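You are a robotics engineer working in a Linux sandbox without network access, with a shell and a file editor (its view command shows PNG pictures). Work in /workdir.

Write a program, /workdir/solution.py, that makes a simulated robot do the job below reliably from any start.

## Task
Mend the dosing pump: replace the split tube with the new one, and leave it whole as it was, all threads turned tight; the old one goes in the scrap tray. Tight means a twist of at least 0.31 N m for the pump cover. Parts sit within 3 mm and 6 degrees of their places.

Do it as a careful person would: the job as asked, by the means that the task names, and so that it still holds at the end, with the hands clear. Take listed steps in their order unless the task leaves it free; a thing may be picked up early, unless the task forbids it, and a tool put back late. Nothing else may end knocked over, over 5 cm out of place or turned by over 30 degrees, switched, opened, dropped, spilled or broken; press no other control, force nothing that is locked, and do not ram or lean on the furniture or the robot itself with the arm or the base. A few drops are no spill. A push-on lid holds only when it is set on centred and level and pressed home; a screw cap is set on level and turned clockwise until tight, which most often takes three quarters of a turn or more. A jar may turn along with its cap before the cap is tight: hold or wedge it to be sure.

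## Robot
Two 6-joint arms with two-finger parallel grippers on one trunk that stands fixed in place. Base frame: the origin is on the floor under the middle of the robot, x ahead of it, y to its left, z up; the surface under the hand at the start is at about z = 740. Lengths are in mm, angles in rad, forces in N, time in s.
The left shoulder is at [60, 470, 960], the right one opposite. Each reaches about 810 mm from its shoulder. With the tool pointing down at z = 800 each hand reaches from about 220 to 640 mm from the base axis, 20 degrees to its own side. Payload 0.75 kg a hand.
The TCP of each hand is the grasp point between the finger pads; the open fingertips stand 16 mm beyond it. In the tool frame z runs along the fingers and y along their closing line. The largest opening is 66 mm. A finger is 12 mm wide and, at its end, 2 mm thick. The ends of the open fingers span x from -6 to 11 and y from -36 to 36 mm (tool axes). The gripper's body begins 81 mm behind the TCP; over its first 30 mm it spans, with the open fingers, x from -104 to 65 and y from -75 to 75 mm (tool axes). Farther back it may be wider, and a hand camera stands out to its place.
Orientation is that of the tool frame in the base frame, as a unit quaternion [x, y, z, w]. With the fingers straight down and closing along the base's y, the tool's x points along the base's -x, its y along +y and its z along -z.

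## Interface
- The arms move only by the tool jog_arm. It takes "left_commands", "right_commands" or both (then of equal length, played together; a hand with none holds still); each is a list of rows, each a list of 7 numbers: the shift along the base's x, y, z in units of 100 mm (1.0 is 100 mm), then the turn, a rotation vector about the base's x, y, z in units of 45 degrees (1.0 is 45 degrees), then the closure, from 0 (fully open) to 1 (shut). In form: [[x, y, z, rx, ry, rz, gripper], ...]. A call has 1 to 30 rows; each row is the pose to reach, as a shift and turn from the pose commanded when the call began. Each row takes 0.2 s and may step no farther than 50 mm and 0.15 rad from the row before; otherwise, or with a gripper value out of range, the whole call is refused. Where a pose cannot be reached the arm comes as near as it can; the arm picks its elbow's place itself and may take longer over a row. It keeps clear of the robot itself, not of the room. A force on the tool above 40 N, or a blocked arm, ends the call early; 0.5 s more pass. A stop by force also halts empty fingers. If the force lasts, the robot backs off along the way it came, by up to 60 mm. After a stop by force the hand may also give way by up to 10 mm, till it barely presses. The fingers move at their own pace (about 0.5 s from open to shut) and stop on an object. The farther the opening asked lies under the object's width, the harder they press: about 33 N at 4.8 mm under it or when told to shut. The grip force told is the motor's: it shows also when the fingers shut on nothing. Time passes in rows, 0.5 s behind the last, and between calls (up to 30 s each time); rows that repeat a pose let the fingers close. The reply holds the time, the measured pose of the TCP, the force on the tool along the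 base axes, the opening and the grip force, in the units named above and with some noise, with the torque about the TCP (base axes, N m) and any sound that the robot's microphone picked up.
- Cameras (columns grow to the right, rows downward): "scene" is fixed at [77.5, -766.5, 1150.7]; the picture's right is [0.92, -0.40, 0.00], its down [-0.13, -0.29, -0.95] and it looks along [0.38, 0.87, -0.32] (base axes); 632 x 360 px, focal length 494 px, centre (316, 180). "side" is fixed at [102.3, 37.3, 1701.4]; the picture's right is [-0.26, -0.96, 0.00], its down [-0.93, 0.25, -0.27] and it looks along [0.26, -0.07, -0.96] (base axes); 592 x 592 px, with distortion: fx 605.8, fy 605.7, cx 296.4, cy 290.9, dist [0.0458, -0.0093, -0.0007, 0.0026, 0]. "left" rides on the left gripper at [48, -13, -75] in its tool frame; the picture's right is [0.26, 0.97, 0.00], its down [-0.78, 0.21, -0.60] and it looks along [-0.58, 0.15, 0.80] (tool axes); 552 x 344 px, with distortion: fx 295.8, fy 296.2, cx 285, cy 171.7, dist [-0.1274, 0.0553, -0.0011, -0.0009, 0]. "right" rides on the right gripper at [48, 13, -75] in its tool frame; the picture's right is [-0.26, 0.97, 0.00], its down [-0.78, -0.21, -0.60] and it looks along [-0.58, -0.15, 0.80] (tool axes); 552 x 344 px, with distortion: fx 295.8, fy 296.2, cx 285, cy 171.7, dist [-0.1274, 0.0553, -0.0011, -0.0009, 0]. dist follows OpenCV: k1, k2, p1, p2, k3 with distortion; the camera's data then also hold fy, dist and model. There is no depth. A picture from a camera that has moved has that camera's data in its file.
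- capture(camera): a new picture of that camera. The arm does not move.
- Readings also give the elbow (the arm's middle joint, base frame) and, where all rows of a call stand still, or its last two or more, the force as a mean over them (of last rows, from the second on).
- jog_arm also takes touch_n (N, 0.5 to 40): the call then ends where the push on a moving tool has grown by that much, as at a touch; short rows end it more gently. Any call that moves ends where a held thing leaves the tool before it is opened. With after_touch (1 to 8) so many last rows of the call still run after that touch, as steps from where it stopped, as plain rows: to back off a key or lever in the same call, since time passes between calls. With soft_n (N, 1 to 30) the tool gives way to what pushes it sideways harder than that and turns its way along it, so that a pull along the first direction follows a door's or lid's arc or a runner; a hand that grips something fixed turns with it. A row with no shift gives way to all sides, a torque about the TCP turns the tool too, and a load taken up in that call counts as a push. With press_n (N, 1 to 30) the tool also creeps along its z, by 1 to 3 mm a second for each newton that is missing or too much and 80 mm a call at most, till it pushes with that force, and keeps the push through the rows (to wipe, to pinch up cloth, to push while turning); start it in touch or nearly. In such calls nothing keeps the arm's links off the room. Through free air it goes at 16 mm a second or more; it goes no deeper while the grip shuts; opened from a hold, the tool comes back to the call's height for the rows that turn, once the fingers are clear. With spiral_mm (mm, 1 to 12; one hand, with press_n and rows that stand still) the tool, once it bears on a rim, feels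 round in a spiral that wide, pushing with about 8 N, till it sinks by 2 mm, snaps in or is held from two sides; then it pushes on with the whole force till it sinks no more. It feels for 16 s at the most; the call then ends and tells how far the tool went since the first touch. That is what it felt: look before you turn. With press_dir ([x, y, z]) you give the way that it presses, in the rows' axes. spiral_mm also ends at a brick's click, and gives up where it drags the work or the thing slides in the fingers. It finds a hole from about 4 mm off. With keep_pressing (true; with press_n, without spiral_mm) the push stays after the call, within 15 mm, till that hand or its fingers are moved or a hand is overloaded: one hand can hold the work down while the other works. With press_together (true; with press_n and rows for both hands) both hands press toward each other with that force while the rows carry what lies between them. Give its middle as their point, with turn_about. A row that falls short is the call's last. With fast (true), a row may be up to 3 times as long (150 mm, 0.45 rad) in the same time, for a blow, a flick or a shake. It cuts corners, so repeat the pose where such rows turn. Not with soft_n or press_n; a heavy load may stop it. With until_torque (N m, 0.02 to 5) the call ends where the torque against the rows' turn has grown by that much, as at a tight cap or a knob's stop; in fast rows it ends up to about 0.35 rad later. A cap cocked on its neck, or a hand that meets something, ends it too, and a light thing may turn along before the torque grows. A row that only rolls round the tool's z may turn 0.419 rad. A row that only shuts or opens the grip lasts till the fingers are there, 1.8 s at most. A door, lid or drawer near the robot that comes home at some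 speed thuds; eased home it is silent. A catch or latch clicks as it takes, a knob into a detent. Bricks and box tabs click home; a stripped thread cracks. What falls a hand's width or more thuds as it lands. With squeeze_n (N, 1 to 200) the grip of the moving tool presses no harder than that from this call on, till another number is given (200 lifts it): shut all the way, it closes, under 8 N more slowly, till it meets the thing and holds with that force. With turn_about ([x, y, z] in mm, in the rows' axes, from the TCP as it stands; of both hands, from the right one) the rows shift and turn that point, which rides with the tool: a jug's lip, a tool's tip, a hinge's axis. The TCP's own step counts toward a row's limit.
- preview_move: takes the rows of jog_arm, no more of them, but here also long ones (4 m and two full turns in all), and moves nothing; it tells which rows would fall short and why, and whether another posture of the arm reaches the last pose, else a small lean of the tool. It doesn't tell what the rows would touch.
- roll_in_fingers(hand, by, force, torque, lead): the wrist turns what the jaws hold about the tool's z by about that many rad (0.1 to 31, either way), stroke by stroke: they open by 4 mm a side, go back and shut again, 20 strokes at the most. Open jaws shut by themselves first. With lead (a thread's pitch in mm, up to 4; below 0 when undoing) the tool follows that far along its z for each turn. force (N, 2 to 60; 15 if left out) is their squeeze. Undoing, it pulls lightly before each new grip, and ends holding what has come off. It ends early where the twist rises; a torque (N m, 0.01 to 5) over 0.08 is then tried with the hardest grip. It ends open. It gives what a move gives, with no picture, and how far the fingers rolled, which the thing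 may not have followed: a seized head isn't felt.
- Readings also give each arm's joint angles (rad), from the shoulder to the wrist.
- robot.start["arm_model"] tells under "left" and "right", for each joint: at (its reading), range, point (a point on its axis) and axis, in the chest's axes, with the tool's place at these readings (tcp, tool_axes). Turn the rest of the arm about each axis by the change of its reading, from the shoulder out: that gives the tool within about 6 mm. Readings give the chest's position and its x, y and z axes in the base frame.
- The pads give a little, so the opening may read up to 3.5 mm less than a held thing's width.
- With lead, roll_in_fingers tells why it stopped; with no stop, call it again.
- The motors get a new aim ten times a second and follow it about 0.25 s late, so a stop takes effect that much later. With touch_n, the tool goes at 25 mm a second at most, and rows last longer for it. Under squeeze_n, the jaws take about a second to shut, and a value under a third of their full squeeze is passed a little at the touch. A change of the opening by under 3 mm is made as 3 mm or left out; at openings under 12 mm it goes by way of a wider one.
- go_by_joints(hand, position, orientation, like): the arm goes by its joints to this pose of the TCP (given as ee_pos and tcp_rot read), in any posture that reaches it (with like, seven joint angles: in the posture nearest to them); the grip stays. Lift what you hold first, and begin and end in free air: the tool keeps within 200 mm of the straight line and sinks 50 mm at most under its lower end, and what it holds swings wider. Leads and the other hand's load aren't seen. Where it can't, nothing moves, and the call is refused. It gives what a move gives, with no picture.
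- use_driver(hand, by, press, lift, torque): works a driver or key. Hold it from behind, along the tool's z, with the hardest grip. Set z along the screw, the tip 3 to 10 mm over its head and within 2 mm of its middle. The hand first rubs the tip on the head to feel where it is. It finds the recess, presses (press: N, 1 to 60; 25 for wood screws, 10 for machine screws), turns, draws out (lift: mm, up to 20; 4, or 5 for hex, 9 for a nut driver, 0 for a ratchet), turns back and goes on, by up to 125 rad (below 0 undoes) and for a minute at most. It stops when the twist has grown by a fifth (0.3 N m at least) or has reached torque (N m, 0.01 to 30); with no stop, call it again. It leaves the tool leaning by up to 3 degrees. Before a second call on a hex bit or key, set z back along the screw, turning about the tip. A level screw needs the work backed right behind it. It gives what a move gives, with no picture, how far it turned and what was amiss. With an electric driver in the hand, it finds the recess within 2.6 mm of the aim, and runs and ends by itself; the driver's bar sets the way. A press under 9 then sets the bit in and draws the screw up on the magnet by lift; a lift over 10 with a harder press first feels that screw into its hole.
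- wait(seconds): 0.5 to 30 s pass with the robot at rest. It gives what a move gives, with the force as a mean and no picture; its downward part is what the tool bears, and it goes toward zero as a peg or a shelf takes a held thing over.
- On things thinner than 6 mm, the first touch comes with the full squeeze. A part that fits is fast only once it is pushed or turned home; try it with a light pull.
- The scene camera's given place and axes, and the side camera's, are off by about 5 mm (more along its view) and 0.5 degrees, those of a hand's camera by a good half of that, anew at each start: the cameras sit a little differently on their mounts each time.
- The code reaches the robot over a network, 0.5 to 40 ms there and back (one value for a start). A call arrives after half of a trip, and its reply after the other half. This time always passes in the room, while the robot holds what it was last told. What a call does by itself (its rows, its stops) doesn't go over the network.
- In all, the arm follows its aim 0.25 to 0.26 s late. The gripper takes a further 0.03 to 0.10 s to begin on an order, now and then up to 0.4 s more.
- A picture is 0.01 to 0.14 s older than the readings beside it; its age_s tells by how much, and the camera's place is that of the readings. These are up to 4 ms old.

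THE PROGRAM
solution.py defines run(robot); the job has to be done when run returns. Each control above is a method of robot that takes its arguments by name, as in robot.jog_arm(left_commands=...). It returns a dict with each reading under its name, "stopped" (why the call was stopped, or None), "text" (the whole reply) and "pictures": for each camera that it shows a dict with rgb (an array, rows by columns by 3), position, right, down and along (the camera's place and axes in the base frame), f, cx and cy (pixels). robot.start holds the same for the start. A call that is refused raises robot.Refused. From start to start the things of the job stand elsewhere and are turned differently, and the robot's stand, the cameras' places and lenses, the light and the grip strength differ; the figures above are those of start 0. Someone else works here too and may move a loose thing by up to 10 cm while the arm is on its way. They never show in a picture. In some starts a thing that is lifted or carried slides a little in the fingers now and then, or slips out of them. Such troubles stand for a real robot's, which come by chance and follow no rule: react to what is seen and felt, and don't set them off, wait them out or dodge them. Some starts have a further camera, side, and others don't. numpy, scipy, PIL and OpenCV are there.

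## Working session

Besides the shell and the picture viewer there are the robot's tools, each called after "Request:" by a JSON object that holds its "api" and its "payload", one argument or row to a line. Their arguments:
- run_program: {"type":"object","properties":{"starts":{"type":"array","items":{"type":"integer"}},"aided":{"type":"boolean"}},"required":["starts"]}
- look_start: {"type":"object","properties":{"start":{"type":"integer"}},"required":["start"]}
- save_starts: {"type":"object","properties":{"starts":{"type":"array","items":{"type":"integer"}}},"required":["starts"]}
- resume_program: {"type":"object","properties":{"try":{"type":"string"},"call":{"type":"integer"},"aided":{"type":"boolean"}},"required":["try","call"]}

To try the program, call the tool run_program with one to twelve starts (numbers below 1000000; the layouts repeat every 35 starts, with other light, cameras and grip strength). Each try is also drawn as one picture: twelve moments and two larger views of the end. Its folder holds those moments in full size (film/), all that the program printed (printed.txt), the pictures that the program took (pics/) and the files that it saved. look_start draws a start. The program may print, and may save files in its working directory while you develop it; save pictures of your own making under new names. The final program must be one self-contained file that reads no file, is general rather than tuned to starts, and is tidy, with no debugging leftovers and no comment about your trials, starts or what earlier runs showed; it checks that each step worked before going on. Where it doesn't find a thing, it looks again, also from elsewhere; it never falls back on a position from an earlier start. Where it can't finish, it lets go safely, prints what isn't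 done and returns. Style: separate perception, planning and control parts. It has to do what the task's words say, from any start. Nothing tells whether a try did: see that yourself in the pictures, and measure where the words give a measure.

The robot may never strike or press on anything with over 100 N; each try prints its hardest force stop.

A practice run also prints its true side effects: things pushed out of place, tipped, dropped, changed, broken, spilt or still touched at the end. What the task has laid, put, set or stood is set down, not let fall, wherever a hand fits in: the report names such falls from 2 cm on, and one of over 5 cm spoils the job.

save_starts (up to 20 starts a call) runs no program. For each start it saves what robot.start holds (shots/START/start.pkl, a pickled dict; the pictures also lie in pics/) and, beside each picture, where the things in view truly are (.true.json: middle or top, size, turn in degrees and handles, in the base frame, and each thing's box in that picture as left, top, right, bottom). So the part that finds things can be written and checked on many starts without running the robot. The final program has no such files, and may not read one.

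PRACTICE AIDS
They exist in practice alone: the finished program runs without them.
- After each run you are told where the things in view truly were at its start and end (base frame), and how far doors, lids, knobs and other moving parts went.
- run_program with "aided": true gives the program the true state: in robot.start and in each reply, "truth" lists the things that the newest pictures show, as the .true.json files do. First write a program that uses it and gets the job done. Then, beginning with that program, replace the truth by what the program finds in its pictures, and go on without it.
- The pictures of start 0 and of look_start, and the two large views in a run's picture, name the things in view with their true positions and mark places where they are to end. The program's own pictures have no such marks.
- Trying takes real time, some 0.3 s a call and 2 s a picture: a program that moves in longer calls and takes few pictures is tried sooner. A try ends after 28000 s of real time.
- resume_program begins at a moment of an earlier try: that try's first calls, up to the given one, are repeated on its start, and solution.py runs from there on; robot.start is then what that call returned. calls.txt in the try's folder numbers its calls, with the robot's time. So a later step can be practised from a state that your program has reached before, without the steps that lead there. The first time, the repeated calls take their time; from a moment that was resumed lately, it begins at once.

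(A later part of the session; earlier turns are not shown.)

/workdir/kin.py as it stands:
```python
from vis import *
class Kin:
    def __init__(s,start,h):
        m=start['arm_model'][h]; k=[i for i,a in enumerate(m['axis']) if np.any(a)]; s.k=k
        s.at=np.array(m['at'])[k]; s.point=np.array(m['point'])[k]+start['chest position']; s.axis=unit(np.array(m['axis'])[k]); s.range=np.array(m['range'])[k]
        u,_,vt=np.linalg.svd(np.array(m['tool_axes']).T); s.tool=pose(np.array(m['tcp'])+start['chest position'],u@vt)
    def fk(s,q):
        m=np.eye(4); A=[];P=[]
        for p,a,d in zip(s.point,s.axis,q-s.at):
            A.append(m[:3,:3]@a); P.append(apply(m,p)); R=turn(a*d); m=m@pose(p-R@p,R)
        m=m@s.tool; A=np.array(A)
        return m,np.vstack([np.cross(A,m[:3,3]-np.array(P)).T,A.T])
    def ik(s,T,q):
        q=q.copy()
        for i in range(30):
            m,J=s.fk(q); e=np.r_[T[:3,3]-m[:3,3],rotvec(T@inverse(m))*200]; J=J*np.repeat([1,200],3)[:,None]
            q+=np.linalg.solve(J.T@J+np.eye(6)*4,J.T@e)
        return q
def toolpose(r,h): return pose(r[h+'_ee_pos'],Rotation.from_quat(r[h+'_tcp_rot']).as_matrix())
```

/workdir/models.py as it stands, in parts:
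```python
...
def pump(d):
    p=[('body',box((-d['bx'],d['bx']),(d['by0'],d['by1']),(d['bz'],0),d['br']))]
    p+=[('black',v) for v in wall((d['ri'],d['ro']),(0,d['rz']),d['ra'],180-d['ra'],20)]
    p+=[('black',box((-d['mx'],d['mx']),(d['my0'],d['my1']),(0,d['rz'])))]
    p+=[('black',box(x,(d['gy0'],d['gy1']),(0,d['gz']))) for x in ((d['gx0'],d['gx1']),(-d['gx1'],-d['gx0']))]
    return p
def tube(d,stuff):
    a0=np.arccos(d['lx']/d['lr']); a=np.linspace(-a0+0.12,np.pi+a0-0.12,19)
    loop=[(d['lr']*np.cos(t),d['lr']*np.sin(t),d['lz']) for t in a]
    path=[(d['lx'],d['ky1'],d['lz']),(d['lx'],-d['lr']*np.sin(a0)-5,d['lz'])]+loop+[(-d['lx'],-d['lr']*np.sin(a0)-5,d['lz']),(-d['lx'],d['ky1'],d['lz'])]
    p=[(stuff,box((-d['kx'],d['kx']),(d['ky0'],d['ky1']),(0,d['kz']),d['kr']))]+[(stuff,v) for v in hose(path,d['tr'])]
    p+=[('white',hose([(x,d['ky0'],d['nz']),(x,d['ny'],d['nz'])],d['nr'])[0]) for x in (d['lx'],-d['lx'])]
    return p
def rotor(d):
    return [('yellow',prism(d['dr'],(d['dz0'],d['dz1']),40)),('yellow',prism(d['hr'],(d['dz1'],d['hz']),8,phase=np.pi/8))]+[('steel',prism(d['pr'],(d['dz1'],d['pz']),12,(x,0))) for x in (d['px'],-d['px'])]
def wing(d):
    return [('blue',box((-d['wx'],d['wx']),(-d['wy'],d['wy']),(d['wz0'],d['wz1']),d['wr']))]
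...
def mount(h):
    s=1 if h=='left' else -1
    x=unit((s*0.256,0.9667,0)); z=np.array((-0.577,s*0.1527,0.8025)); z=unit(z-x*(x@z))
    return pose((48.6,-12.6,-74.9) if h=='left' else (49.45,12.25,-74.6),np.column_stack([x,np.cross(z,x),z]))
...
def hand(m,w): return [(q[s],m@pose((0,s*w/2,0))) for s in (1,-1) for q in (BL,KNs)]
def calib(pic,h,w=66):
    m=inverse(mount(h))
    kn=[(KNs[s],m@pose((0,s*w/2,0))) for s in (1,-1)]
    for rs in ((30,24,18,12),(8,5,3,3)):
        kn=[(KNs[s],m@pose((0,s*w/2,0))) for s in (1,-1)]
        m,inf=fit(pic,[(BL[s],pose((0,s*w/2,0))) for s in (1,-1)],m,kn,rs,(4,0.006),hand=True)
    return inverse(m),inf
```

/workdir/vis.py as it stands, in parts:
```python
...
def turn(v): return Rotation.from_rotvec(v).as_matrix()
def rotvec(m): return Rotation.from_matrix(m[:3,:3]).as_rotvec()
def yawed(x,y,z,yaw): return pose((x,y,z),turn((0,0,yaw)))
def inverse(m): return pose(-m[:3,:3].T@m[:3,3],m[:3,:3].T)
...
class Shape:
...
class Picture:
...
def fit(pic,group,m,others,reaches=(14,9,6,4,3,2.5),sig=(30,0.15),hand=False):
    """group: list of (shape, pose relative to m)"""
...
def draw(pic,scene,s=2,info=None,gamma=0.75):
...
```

View /workdir/v/m1.png

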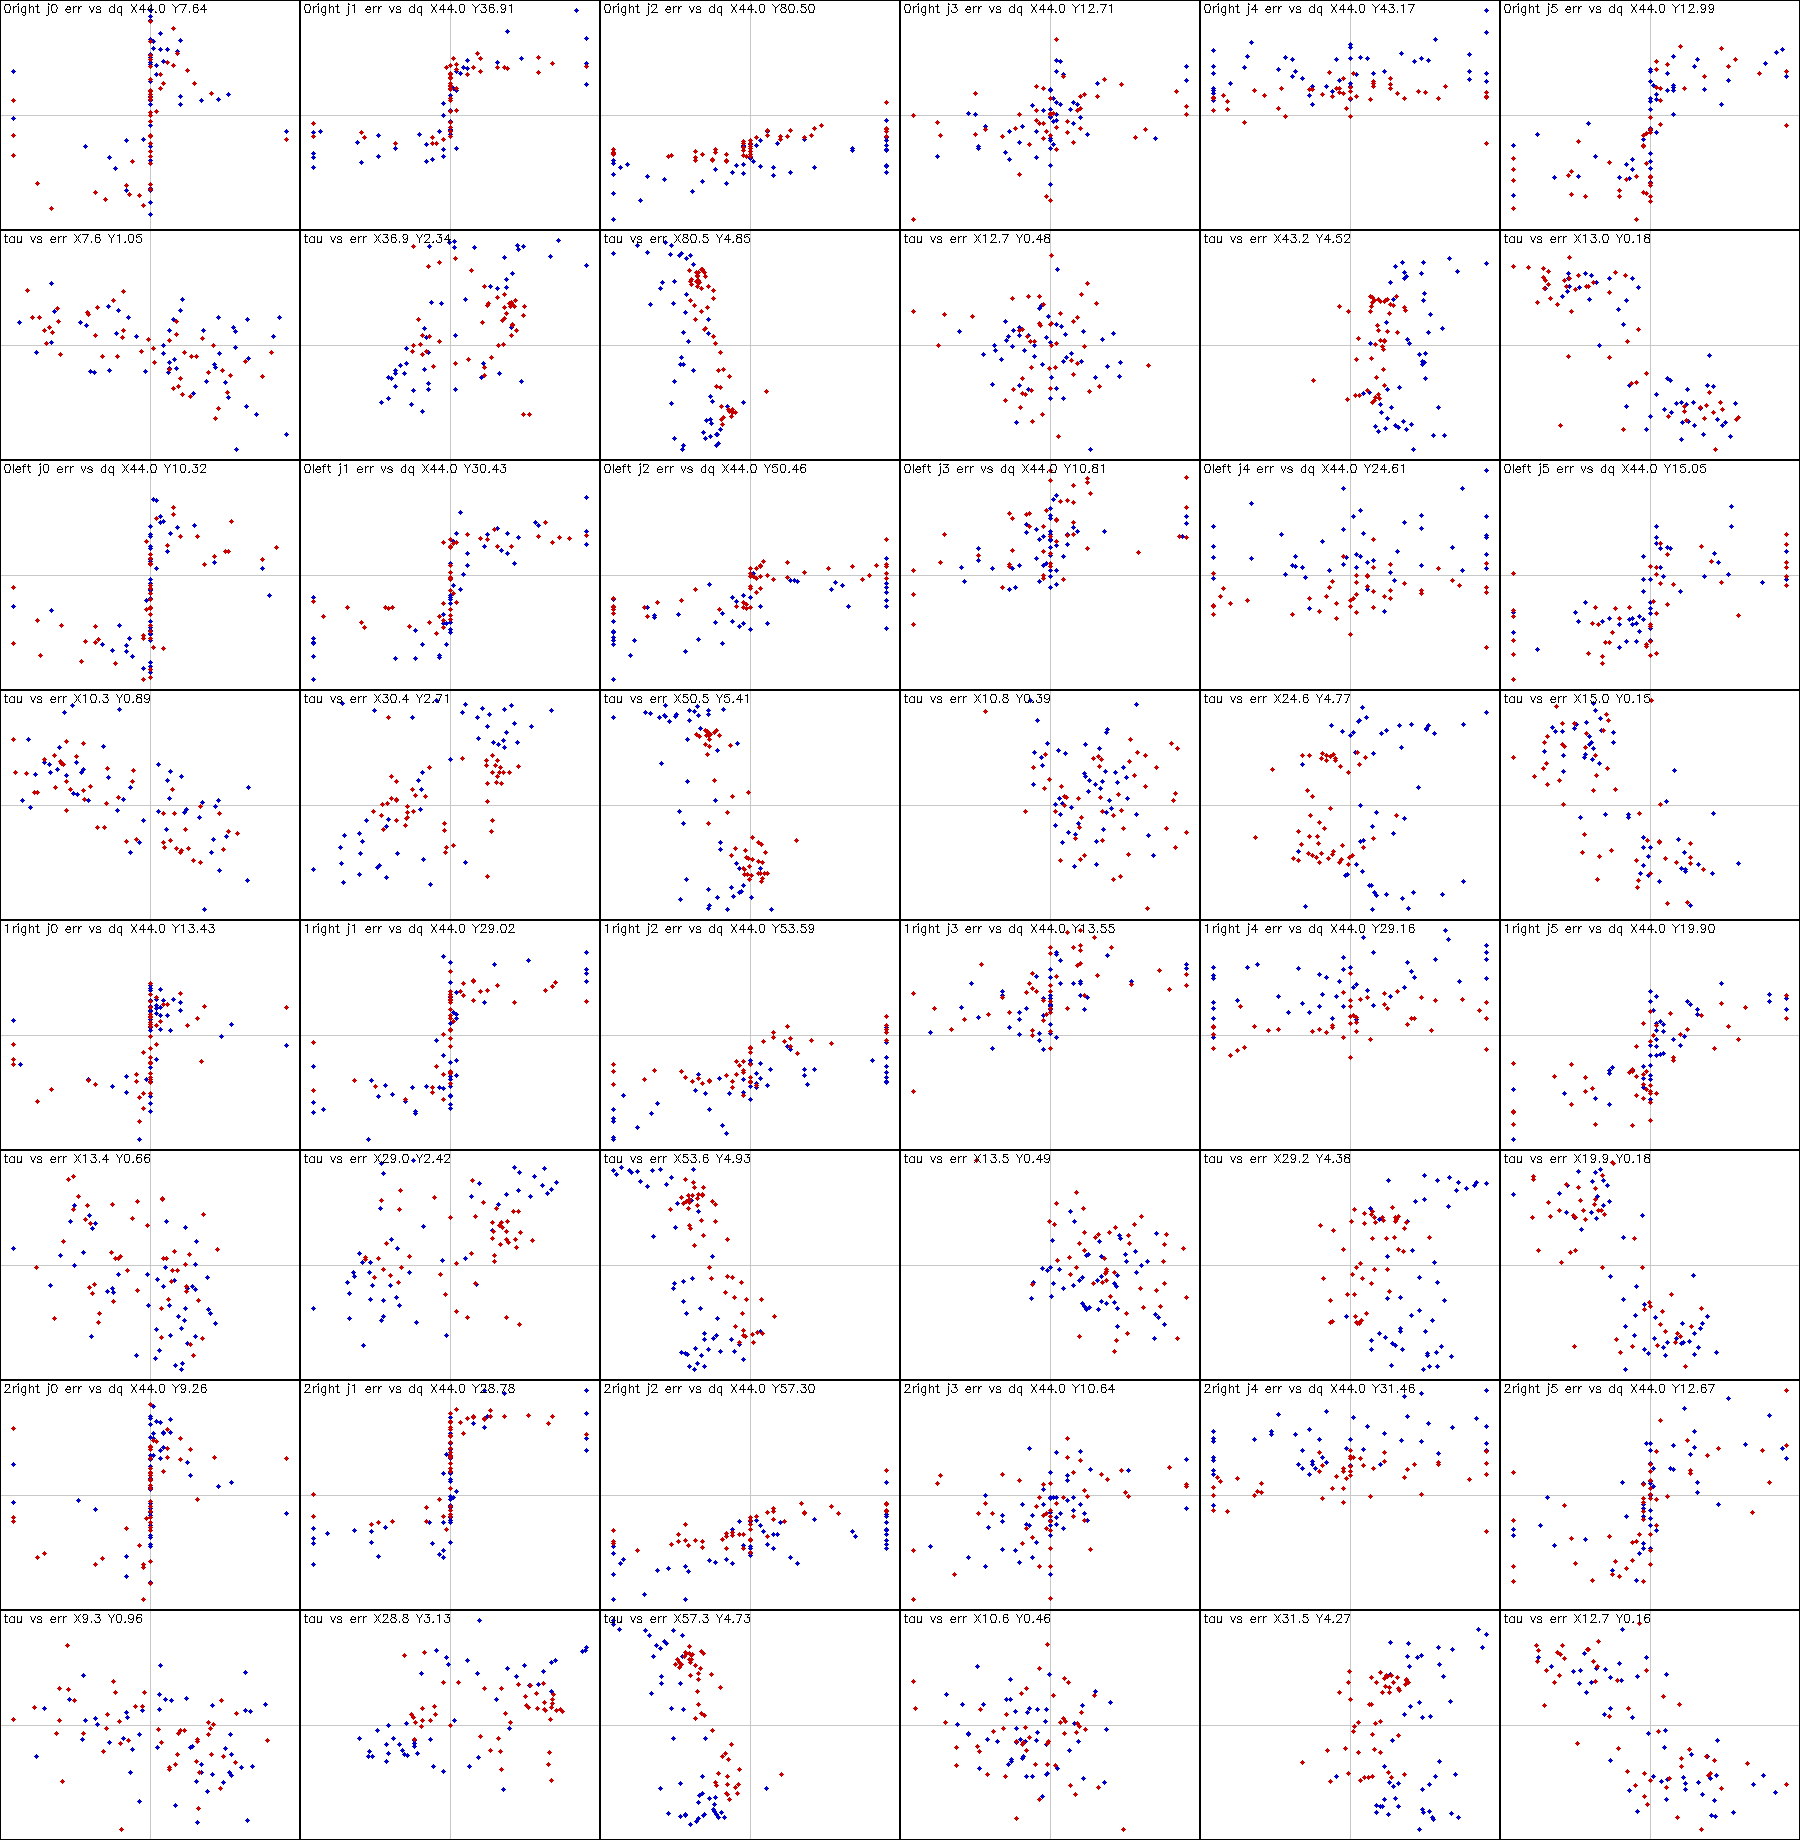

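```bash
cd /workdir; cat > ctl.py <<'E'
DOWN=np.diag([-1.,1,-1]); WRIST=199.7
PLAY=np.array([3.5,12,7,1.5,1.5,5])/1000
def wrap(a): return (a+np.pi)%(2*np.pi)-np.pi
def split(m):
    z=m[:3,2]; ax=np.cross([0,0,-1],z); s=np.linalg.norm(ax)
    lean=ax/max(s,1e-9)*np.arctan2(s,-z[2])
    r=turn(-lean)@m[:3,:3]@DOWN
    return lean,np.arctan2(r[1,0],r[0,0])
def aim(p,yaw,lean=(0,0,0)): return pose(p,turn(lean)@turn((0,0,yaw))@DOWN)
def moved(m,d): return pose(m[:3,3]+d,m[:3,:3])
class Arm:
    def __init__(s,rig,side):
        s.rig=rig; s.side=side; s.kin=Kin(rig.now,side); s.closure=0; s.slack=np.zeros(6); s.shoulder=s.kin.point[1]
        pic=Picture(rig.now['pictures'][side]); s.nominal=inverse(s.pose)@pic.pose; s.mount=s.nominal
        if not rig.resumed: s.mount,inf=calib(pic,side); print('calib',side,inf['good'],s.mount[:3,3])
    def rd(s,k): return s.rig.now[s.side+'_'+k]
    @property
    def pose(s): return toolpose(s.rig.now,s.side)
    @property
    def q(s): return np.array(s.rd('joint angles'))[s.kin.k]
    def show(s,tag=''):
        r=s.rig.now; lean,yaw=split(s.pose)
        print(f'[{s.rig.calls}]',tag,s.pose[:3,3],np.degrees(np.r_[lean[:2],yaw]),'F',s.rd('ft_force'),'M',s.rd('moment'),'w',s.rd('width'),s.rd('gripper_force'),r['stopped'] or '')
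        extra=[l for l in r['text'].split('\n') if not l.startswith(('left_','right_','chest','time_s','left joints','right joints'))]
        if extra: print('    ',extra)
    def jog(s,poses,hold=1,start=None,**k):
        start=s.pose if start is None else start; q0=s.q
        rows=[[*((m[:3,3]-start[:3,3])/100),*(rotvec(m@inverse(start))/(np.pi/4)),s.closure] for m in poses]
        s.rig.call('jog_arm',**{s.side+'_commands':[[float(v) for v in r] for r in rows+rows[-1:]*hold]},**k)
        s.slack=np.clip(s.slack+s.kin.ik(poses[-1],s.q)-s.kin.ik(start,q0)-(s.q-q0),-PLAY,PLAY)
        return s.rig.now['stopped']
    def yaw(s,m):
        d=m[:3,3]-WRIST*m[:3,2]-s.shoulder; h=np.arctan2(d[1],d[0]); return h+wrap(split(m)[1]-h)
    def path(s,a,b,step=30,angle=0.12):
        wa,wb=[m[:3,3]-WRIST*m[:3,2] for m in (a,b)]; la,lb=split(a)[0],split(b)[0]; ya,yb=s.yaw(a),s.yaw(b)
        n=int(np.ceil(max(1,np.linalg.norm(b[:3,3]-a[:3,3])/step,(np.linalg.norm(lb-la)+abs(yb-ya))/angle)))
        out=[]
        for t in np.arange(1,n+1)/n:
            m=aim((0,0,0),ya+t*(yb-ya),la+t*(lb-la)); m[:3,3]=wa+t*(wb-wa)+WRIST*m[:3,2]; out.append(m)
        return out
    def biased(s,goal):
        q=s.q; qg=s.kin.ik(goal,s.kin.ik(s.pose,q)); e=qg-s.kin.ik(s.pose,q)
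        push=np.where(np.abs(e)>0.0009,np.sign(e)*PLAY-s.slack,0)
        return s.kin.fk(qg+push)[0]
    def go(s,goal,step=30,angle=0.12,**k):
        p=s.path(s.pose,s.biased(goal),step,angle); start=s.pose
        for i in range(0,len(p),24):
            stop=s.jog(p[i:i+24],start=start,**k); start=p[i:i+24][-1]
            if stop: return stop
    def error(s,goal): return np.r_[goal[:3,3]-s.pose[:3,3],np.degrees(rotvec(goal@inverse(s.pose)))]
    def settle(s,goal,tol=0.8,tries=8):
        for i in range(tries):
            e=s.error(goal)
            if np.linalg.norm(e[:2])<tol and abs(e[2])<2*tol and np.linalg.norm(e[3:])<tol*0.7: break
            if s.go(goal): break
        print('   settle',i,s.error(goal))
    def grip(s,w,**k):
        s.closure=float(np.clip(1-w/66,0,1)); s.jog([s.pose],hold=3,**k)
    def look(s):
        r=s.rig.robot.capture(camera=s.side); s.rig.calls+=1; p=r['pictures'][s.side]; pic=Picture(p); s.rig.truth={t['name']:t for t in r.get('truth',[]) if 'centre' in t}
        pic.pose=pic.pose@inverse(s.nominal)@s.mount
        s.rig.log.append((s.side,{k:v for k,v in s.rig.now.items() if k!='pictures'},p,r.get('truth'),s.mount,pic.pose))
        return pic
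    def fingers(s): return hand(inverse(s.mount),s.rd('width'))
class Rig:
    def __init__(s,robot):
        s.robot=robot; s.now=robot.start; s.calls=0; s.log=[]; s.resumed=False; s.n=0
        s.truth={t['name']:t for t in robot.start.get('truth',[]) if 'centre' in t}
    def call(s,name,**k): s.now=getattr(s.robot,name)(**k); s.calls+=1
    def save(s): pickle.dump(s.log,open('log.pkl','wb'))
    def track(s,arm,shapes,guess,others=(),reaches=(20,14,9,6,4,3),pic=None,**k):
        pic=pic or arm.look(); inv=inverse(pic.pose); oth=arm.fingers()+[(a,inv@b) for a,b in others]
        m,inf=fit(pic,[(q,np.eye(4)) for q in shapes],inv@guess,oth,reaches,**k)
        s.n+=1; cv2.imwrite(f'fit{s.n:03d}.png',draw(pic,[(q,m) for q in shapes]+oth,1.5))
        m=pic.pose@m; print('   fit',s.n,round(inf['good'],2),inf['n'],m[:3,3],np.degrees(rotvec(m)))
        return m
E
cat > build.sh <<'E'
#!/bin/bash
( echo "import pickle"; cat vis.py models.py kin.py ctl.py "$1" | grep -v '^from \(vis\|models\|kin\) import' ) > solution.py; python3 -m py_compile solution.py
E
chmod +x build.sh; cat > exp/e1.py <<'E'
def run(robot):
    rig=Rig(robot)
    try: go(rig)
    finally: rig.save()
def go(rig):
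    A=Arm(rig,'right'); B=Arm(rig,'left'); d=D
    t=rig.truth['pump rotor']; W=yawed(*t['centre'][:2],805,np.radians(t['yaw']))
    S=[Shape(pump(d)),Shape(tube(d,'brown')),Shape(rotor(d)),Shape(wing(d))]
    B.go(aim((300,330,1050),0))
    A.go(W@aim((50,0,150),np.pi)); W=rig.track(A,S,W,reaches=(30,20,14,9,6,4,3))
    A.settle(W@aim((20,0,110),np.pi)); W=rig.track(A,S,W)
    A.settle(W@aim((0,0,95),np.pi)); W=rig.track(A,S,W)
    A.grip(40)
    A.settle(W@aim((0,0,80),np.pi)); W=rig.track(A,S,W)
    A.settle(W@aim((0,0,66),np.pi)); W=rig.track(A,S,W)
    A.show('pre'); A.grip(0); A.show('gripped'); W2=rig.track(A,S,W)
    for i in range(28):
        p=A.pose; ax=W[:3,2]
        A.jog([pose(p[:3,3],turn(ax*0.07*k)@p[:3,:3]) for k in (1,2)]); A.show(f'turn {i}')
        if i%4==3: A.look(); print({k:(v['centre'],v['yaw'],v['tilt']) for k,v in rig.truth.items() if 'pump' in k})
        if A.q[5]<-2.85: break
E
./build.sh exp/e1.py
```

```text
(no output)
```

Request:
{"api": "run_program", "payload": {
  "starts": [0],
  "aided": true
}}

```text
start 0: the program ran to its end; ended at 47 s after 48 calls; force stops 0; side effects: pump cover is still touched; picture: runs/007_start0/film.png
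truly, at the start (base frame, mm): dosing pump middle [355.0, -15.0, 789.0], turned -91.0 degrees; new tube middle [329.0, 113.0, 760.0], turned -88.0 degrees; pump rotor middle [370.0, -15.0, 825.0], turned -91.0 degrees; pump cover middle [370.0, -15.0, 849.0], turned -91.0 degrees; split tube middle [342.0, -14.0, 822.0], turned -91.0 degrees; scrap tray top [397.0, -193.0, 749.0], turned -88.0 degrees; service tray middle [402.0, -45.0, 748.0], turned -88.0 degrees; scrap tray middle [397.0, -193.0, 760.0], turned -88.0 degrees
truly, at the end (base frame, mm): dosing pump middle [355.0, -15.0, 789.0], turned -91.0 degrees; new tube middle [329.0, 112.0, 760.0], turned -88.0 degrees; pump rotor middle [370.0, -15.0, 825.0], turned -91.0 degrees; pump cover middle [369.0, -15.0, 851.0], turned 44.0 degrees; split tube middle [342.0, -15.0, 822.0], turned -91.0 degrees; scrap tray top [397.0, -193.0, 749.0], turned -88.0 degrees; service tray middle [402.0, -45.0, 748.0], turned -88.0 degrees; scrap tray middle [397.0, -193.0, 760.0], turned -88.0 degrees; pump leaflet middle [710.0, -104.0, 873.0], turned -96.0 degrees
 w 11.2 33.3 
[30] turn 2 [367.9 -10.9 874.5] [  1.99  -0.54 110.62] F [-6.4, -10.2, 2.2] M [0.32, -0.19, -0.36] w 11.2 33.4 
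[31] turn 3 [368.  -10.9 874.5] [  1.75  -0.64 118.92] F [-5.3, -7.8, 2.0] M [0.03, -0.13, -0.18] w 11.2 33.9 
{'dosing pump': ([355.0, -15.0, 789.0], -91.0, 0), 'pump rotor': ([370.0, -15.0, 825.0], -91.0, 0), 'pump cover': ([370.0, -15.0, 850.0], -62.0, 0), 'pump leaflet': ([710.0, -104.0, 873.0], -96.0, 0)}
[33] turn 4 [368.  -10.9 874.6] [  1.85  -0.66 127.02] F [-3.3, -6.8, 3.3] M [0.04, 0.0, -0.18] w 11.0 33.0 
[34] turn 5 [368.1 -10.9 874.7] [  1.89  -0.54 134.82] F [-5.6, -8.5, 2.6] M [0.06, -0.07, -0.21] w 11.0 33.2 
[35] turn 6 [368.2 -10.8 874.8] [  1.92  -0.4  142.91] F [-4.1, -7.1, 2.0] M [-0.05, -0.05, -0.2] w 11.0 33.3 
[36] turn 7 [368.3 -10.7 874.9] [  1.56   0.07 151.04] F [-6.0, -9.4, 0.8] M [0.19, -0.29, -0.18] w 11.0 32.8 
{'dosing pump': ([355.0, -15.0, 789.0], -91.0, 0), 'pump rotor': ([370.0, -15.0, 825.0], -91.0, 0), 'pump cover': ([370.0, -15.0, 850.0], -29.0, 0), 'pump leaflet': ([710.0, -104.0, 873.0], -96.0, 0)}
[38] turn 8 [368.4 -10.7 875. ] [  1.64   0.05 159.02] F [-4.0, -7.1, 1.9] M [-0.1, -0.13, -0.19] w 11.0 32.9 
[39] turn 9 [368.4 -10.6 875.2] [  1.62   0.04 166.67] F [-5.3, -8.3, 1.4] M [-0.08, -0.22, -0.18] w 11.0 33.1 
[40] turn 10 [368.4 -10.5 875.3] [  1.61   0.04 174.84] F [-5.3, -8.4, 2.1] M [-0.01, -0.21, -0.16] w 11.0 33.2 
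[41] turn 11 [368.5 -10.3 875.3] [   1.25    0.26 -177.02] F [-5.9, -7.4, 1.1] M [0.07, -0.31, -0.15] w 11.0 32.9 
{'dosing pump': ([355.0, -15.0, 789.0], -91.0, 0), 'pump rotor': ([370.0, -15.0, 825.0], -91.0, 0), 'pump cover': ([370.0, -15.0, 851.0], 4.0, 0), 'pump leaflet': ([710.0, -104.0, 873.0], -96.0, 0)}
[43] turn 12 [368.5 -10.2 875.4] [   1.23    0.35 -169.21] F [1.6, 1.8, 5.0] M [-0.23, -0.13, -0.2] w 11.0 32.7 
[44] turn 13 [368.4 -10.1 875.5] [   1.07    0.53 -161.  ] F [-5.4, -7.9, 0.3] M [0.29, -0.39, -0.2] w 11.0 32.8 
[45] turn 14 [368.4 -10.1 875.6] [   0.98    0.35 -153.04] F [-6.0, -8.4, 2.3] M [0.09, -0.31, -0.14] w 11.0 32.9 
[46] turn 15 [368.4  -9.7 875.6] [   0.77    0.6  -144.98] F [-3.2, -5.3, 4.6] M [0.0, -0.19, -0.19] w 11.0 33.1 
{'dosing pump': ([355.0, -15.0, 789.0], -91.0, 0), 'pump rotor': ([370.0, -15.0, 825.0], -91.0, 0), 'pump cover': ([370.0, -15.0, 851.0], 36.0, 0), 'pump leaflet': ([710.0, -104.0, 873.0], -96.0, 0)}
[48] turn 16 [368.3  -9.6 875.7] [   0.66    0.51 -137.04] F [2.9, 5.1, 6.7] M [-0.16, 0.31, -0.18] w 11.0 32.5
```

```bash
cd /workdir; ls; cat vis.py
```

```text
__pycache__
build.sh
ctl.py
exp
fing.py
fr.py
kin.py
models.py
mont.py
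mounts.pkl
pf.pkl
pf.py
pics
rect.py
runs
shots
solution.py
start0
summ.py
tri.py
tri2.py
v
vis.py
zoom.py
import numpy as np, cv2
from scipy.spatial import ConvexHull
from scipy.spatial.transform import Rotation
np.set_printoptions(suppress=True,precision=2,linewidth=200)

def pose(position=(0,0,0), rotation=None):
    m=np.eye(4); m[:3,3]=position
    if rotation is not None: m[:3,:3]=rotation
    return m
def turn(v): return Rotation.from_rotvec(v).as_matrix()
def rotvec(m): return Rotation.from_matrix(m[:3,:3]).as_rotvec()
def yawed(x,y,z,yaw): return pose((x,y,z),turn((0,0,yaw)))
def inverse(m): return pose(-m[:3,:3].T@m[:3,3],m[:3,:3].T)
def apply(m,p): return np.asarray(p)@m[:3,:3].T+m[:3,3]
def unit(v):
    v=np.asarray(v,float); return v/np.linalg.norm(v,axis=-1,keepdims=True)

def box(x,y,z,r=0.0):
    out=[]
    dirs=unit([(1,0,0),(0,1,0),(0,0,1),(1,1,0),(1,0,1),(0,1,1),(1,1,1)]) if r else np.zeros((1,3))
    for sx in (0,1):
        for sy in (0,1):
            for sz in (0,1):
                s=np.array([sx,sy,sz])*2-1
                out.append(np.array([x[sx],y[sy],z[sz]])+r*s*(dirs-1))
    return np.vstack(out)
def prism(r,z,n,at=(0,0),phase=0.0):
    a=phase+np.arange(n)*2*np.pi/n
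    return np.array([(at[0]+r*np.cos(t),at[1]+r*np.sin(t),h) for h in z for t in a])
def hose(path,r,n=12):
    path=np.asarray(path,float); t=unit(np.diff(path,axis=0))
    m=unit(np.vstack([t[:1],t[:-1]+t[1:],t[-1:]]))
    side=unit(np.cross(m,(0,0,1))); up=np.cross(side,m)
    a=np.arange(n)*2*np.pi/n
    rings=path[:,None]+r*(np.cos(a)[None,:,None]*side[:,None]+np.sin(a)[None,:,None]*up[:,None])
    return [np.vstack(rings[i:i+2]) for i in range(len(t))]
def wall(r,z,a0,a1,n):
    a=np.radians(np.linspace(a0,a1,n+1))
    return [np.array([(q*np.cos(t),q*np.sin(t),h) for t in a[i:i+2] for q in r for h in z]) for i in range(n)]

class Shape:
    def __init__(self,pieces):
        self.stuffs=[s for s,_ in pieces]; self.solids=[]
        ends=[];normals=[];owner=[];n=0
        for k,(stuff,v) in enumerate(pieces):
            hull=ConvexHull(v); eq=hull.equations
            c=v.mean(0)
            self.solids.append((np.unique(eq.round(5),axis=0),c,np.linalg.norm(v-c,axis=1).max()))
            for f,(tri,nb) in enumerate(zip(hull.simplices,hull.neighbors)):
                for j in range(3):
                    if nb[j]>f and eq[f,:3]@eq[nb[j],:3]<0.99999:
                        ends.append((n+tri[j-1],n+tri[j-2])); normals.append((eq[f,:3],eq[nb[j],:3])); owner.append(k)
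            n+=len(v)
        self.verts=np.vstack([v for _,v in pieces]); self.ends=np.array(ends); self.normals=np.array(normals); self.owner=np.array(owner)
    def cast(self,origin,rays):
        depth=np.full(len(rays),np.inf); which=np.full(len(rays),-1)
        rr=(rays*rays).sum(1)
        for k,(eq,c,r) in enumerate(self.solids):
            d=c-origin
            near=np.flatnonzero((rays@d)**2>=(d@d-r*r)*rr)
            if not len(near): continue
            slope=rays[near]@eq[:,:3].T
            t=-(eq[:,:3]@origin+eq[:,3])/np.where(np.abs(slope)<1e-12,1e-12,slope)
            enter=np.where(slope<0,t,0).max(1); leave=np.where(slope>=0,t,np.inf).min(1)
            hit=(enter<leave)&(enter<depth[near])
            depth[near[hit]]=enter[hit]; which[near[hit]]=k
        return depth,which

class Picture:
    def __init__(self,data):
        self.rgb=np.asarray(data['rgb']); self.f=np.array([data['f'],data.get('fy',data['f'])]); self.c=np.array([data['cx'],data['cy']])
        self.dist=np.array(data.get('dist',np.zeros(5)),float)
        R=np.column_stack([data['right'],data['down'],data['along']]); u,_,vt=np.linalg.svd(R)
        self.pose=pose(data['position'],u@vt)
        self.h,self.w=self.rgb.shape[:2]
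        self.features()
    def features(self):
        im=self.rgb.astype(np.float32)
        sm=cv2.GaussianBlur(im,(0,0),1.2)[::2,::2].reshape(-1,3)
        ok=(sm.min(1)>45)&(sm.max(1)<248)&(sm.min(1)>0.68*sm.max(1))
        s=sm[ok]; lum=s.mean(1)
        s=s[lum>=np.percentile(lum,50)]
        gain=np.median(s/s.mean(1,keepdims=True),axis=0); self.gain=gain
        im=im/gain
        self.white=np.percentile(sm.mean(1),93)
        self.img=(im/self.white).astype(np.float32)
    def pixels(self,xy):
        x,y=xy[...,0],xy[...,1]; k1,k2,p1,p2,k3=self.dist
        r2=np.minimum(x*x+y*y,2.5); g=1+r2*(k1+r2*(k2+r2*k3))
        return np.stack([x*g+2*p1*x*y+p2*(r2+2*x*x),y*g+p1*(r2+2*y*y)+2*p2*x*y],-1)*self.f+self.c
    def project(self,p): return self.pixels(p[...,:2]/np.maximum(p[...,2:],1e-3))
    def rays(self,px):
        K=np.array([[self.f[0],0,self.c[0]],[0,self.f[1],self.c[1]],[0,0,1]])
        u=cv2.undistortPointsIter(np.asarray(px,float).reshape(-1,1,2),K,self.dist,None,None,(3,30,1e-7))[:,0]
        return np.c_[u,np.ones(len(u))]

# linear-ish sRGB colour of materials relative to the white tray
COL={'tray':(0.9,0.9,0.9),'body':(0.5,0.51,0.56),'black':(0.15,0.15,0.16),'finger':(0.08,0.08,0.08),'brown':(0.5,0.32,0.17),'cream':(0.9,0.84,0.62),
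     'yellow':(0.75,0.62,0.15),'blue':(0.08,0.22,0.6),'white':(0.95,0.95,0.95),'steel':(0.65,0.68,0.7),'red':(0.8,0.15,0.13),'glass':(0.5,0.55,0.57)}
NAMES=list(COL); RGB=np.array([COL[n] for n in NAMES])
OPP=np.array([[1/3,1/3,1/3],[0.5,0.5,-1],[1,-1,0]])

def cast(scene,rays):
    """scene: list of (shape, pose in camera)."""
    depth=np.full(len(rays),np.inf); stuff=np.zeros(len(rays),int)
    for shape,m in scene:
        inv=inverse(m)
        d,k=shape.cast(inv[:3,3],rays@inv[:3,:3].T)
        near=d<depth
        depth[near]=d[near]; stuff[near]=np.array([NAMES.index(s) for s in shape.stuffs])[k[near]]
    return depth,stuff

def outline(pic,shape,m,scene,step=3.0,guard=3.0,hand=False):
    """visible silhouette samples of shape at pose m (camera frame)"""
    eye=inverse(m)[:3,3]
    a=shape.verts[shape.ends[:,0]]
    facing=np.einsum('ekj,ej->ek',shape.normals,eye-a)>0
    e=np.flatnonzero(facing[:,0]!=facing[:,1])
    A=apply(m,shape.verts[shape.ends[e,0]]);B=apply(m,shape.verts[shape.ends[e,1]])
    ok=(A[:,2]>8)&(B[:,2]>8); e,A,B=e[ok],A[ok],B[ok]
    f=pic.f[0]
    d=B[:,:2]/B[:,2:]-A[:,:2]/A[:,2:]; L=np.linalg.norm(d,axis=1)*f+1e-9
    cum=np.cumsum(L); s=np.arange(step/2,cum[-1] if len(cum) else 0,step); i=np.searchsorted(cum,s); t=1-(cum[i]-s)/L[i]
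    t=t*A[i,2]/(t*A[i,2]+(1-t)*B[i,2])
    P=A[i]+t[:,None]*(B[i]-A[i]); e=e[i]
    n=unit(d[i]@np.array([[0,1],[-1,0.]]))
    xy=P[:,:2]/P[:,2:]
    C=apply(m,np.array([c for _,c,_ in shape.solids]))[shape.owner[e]]
    out=np.sign(np.einsum('ij,ij->i',np.c_[n,-(n*xy).sum(1)],-C)); n*=out[:,None]
    px=pic.pixels(xy); ok=(px[:,0]>4)&(px[:,0]<pic.w-5)&(px[:,1]>4)&(px[:,1]<pic.h-5)
    P,e,t,n,xy=P[ok],e[ok],t[ok],n[ok],xy[ok]
    N=len(P); one=np.ones((N,1))
    offs=(-0.3,1.0,guard,-guard)
    depth,stuff=cast(scene,np.vstack([np.c_[xy+n*o/f,one] for o in offs]))
    depth=depth.reshape(4,N); stuff=stuff.reshape(4,N)
    own=np.array([NAMES.index(s) for s in shape.stuffs])[shape.owner[e]]
    ok=(stuff[0]==own)&(depth[0]>P[:,2]-6)&(stuff[1]!=own)&(depth[1]>P[:,2]-4)&(stuff[2]==stuff[1])
    if not hand: ok&=(stuff[1]!=NAMES.index('finger'))&(stuff[3]!=NAMES.index('finger'))
    return dict(P=P[ok],e=e[ok],t=t[ok],n=n[ok],xy=xy[ok],own=own[ok],other=stuff[1][ok])

def match(pic,o,reach):
    """offset in px along the normal to the picture's edge, and its strength"""
    s=np.arange(-reach-1.5,reach+1.51,0.5); f=pic.f[0]
    n=o['n']; tang=n@np.array([[0,1],[-1,0.]])
    prof=0
    for k in (-1.,0,1.):
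        px=pic.pixels(o['xy'][:,None]+(s[None,:,None]*n[:,None]+k*tang[:,None])/f).astype(np.float32)
        prof=prof+cv2.remap(pic.img,px[...,0],px[...,1],cv2.INTER_LINEAR,borderMode=cv2.BORDER_REPLICATE)/3
    prof=prof@OPP.T
    want=(RGB[o['own']]-RGB[o['other']])@OPP.T
    chroma=np.linalg.norm(want[:,1:],axis=1)>0.15
    want=want*np.where(chroma[:,None],[0.15,1,1],[1,1,0])
    want=unit(want)
    v=np.einsum('ijk,ik->ij',prof,want)
    g=(v[:,:-4]+v[:,1:-3]-v[:,3:-1]-v[:,4:])/2
    s=s[2:-2]
    w=g*np.exp(-0.5*(s/(0.9*reach))**2)
    peak=np.zeros_like(g,bool); peak[:,1:-1]=(g[:,1:-1]>=g[:,:-2])&(g[:,1:-1]>g[:,2:])
    j=np.clip(np.where(peak,w,-1).argmax(1),1,len(s)-2); r=np.arange(len(j))
    a,b,c=g[r,j-1],g[r,j],g[r,j+1]
    off=s[j]+0.25*np.clip((a-c)/np.minimum(a-2*b+c,-1e-6),-2,2)
    return off,np.where(peak[r,j],b,0)

def jac(pic,o,centre):
    P=o['P']; n=o['n']
    g=np.c_[n,-(n*o['xy']).sum(1)]/P[:,2:]*pic.f[0]
    return np.c_[g,np.cross(P-centre,g)]

def nudge(m,d,centre):
    R=turn(d[3:]); return pose(centre+d[:3]-R@centre,R)@m

def fit(pic,group,m,others,reaches=(14,9,6,4,3,2.5),sig=(30,0.15),hand=False):
    """group: list of (shape, pose relative to m)"""
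    m0=m.copy(); prior=np.diag(1/np.repeat(sig,3)**2)
    for reach in reaches:
        scene=[(s,m@r) for s,r in group]+others
        os_=[outline(pic,s,m@r,scene,hand=hand) for s,r in group]
        o={k:np.concatenate([q[k] for q in os_]) for k in os_[0]}
        if len(o['P'])<10: return m,dict(n=0,good=0,rms=9,o=o)
        off,st=match(pic,o,reach)
        centre=m0[:3,3]*0+m[:3,3]; J=jac(pic,o,centre)
        w0=np.clip((st-0.02)/0.1,0,1)
        drift=np.r_[m[:3,3]-m0[:3,3],rotvec(m@inverse(m0))]
        d=np.zeros(6)
        for sc in np.geomspace(reach,max(0.6,reach/5),8):
            r=off-J@d; w=w0/(1+(r/sc)**2)**2
            H=(J*w[:,None]).T@J/4+prior
            d=np.linalg.solve(H,(J*w[:,None]).T@off/4-prior@drift)
        m=nudge(m,d,centre)
    r=off-J@d; inl=(np.abs(r)<1.2)&(w0>0.2)
    return m,dict(n=len(r),good=inl.mean(),rms=np.sqrt((r[inl]**2).mean()) if inl.any() else 9,sd=np.sqrt(np.diag(np.linalg.inv(H))),o=o,off=off,w=w,r=r,st=st)

def draw(pic,scene,s=2,info=None,gamma=0.75):
    im=cv2.resize(np.clip((np.clip(pic.img,0,2)*0.85)**gamma*255,0,255).astype(np.uint8)[...,::-1],None,fx=s,fy=s,interpolation=cv2.INTER_CUBIC)
    for shape,m in scene:
        o=outline(pic,shape,m,scene,step=2,guard=1,hand=True)
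        for p in (pic.pixels(o['xy'])+0.5)*s-0.5: cv2.circle(im,tuple(int(v) for v in np.round(p*16)),12,(0,255,0),-1,cv2.LINE_AA,4)
    for inf in info or []:
        if 'off' in inf:
            o=inf['o']
            for p,w in zip((pic.pixels(o['xy']+o['n']*inf['off'][:,None]/pic.f[0])+0.5)*s-0.5,inf['w']):
                cv2.circle(im,tuple(int(v) for v in np.round(p*16)),12,(0,0,255) if w<0.3 else (255,0,255),-1,cv2.LINE_AA,4)
    return im
```

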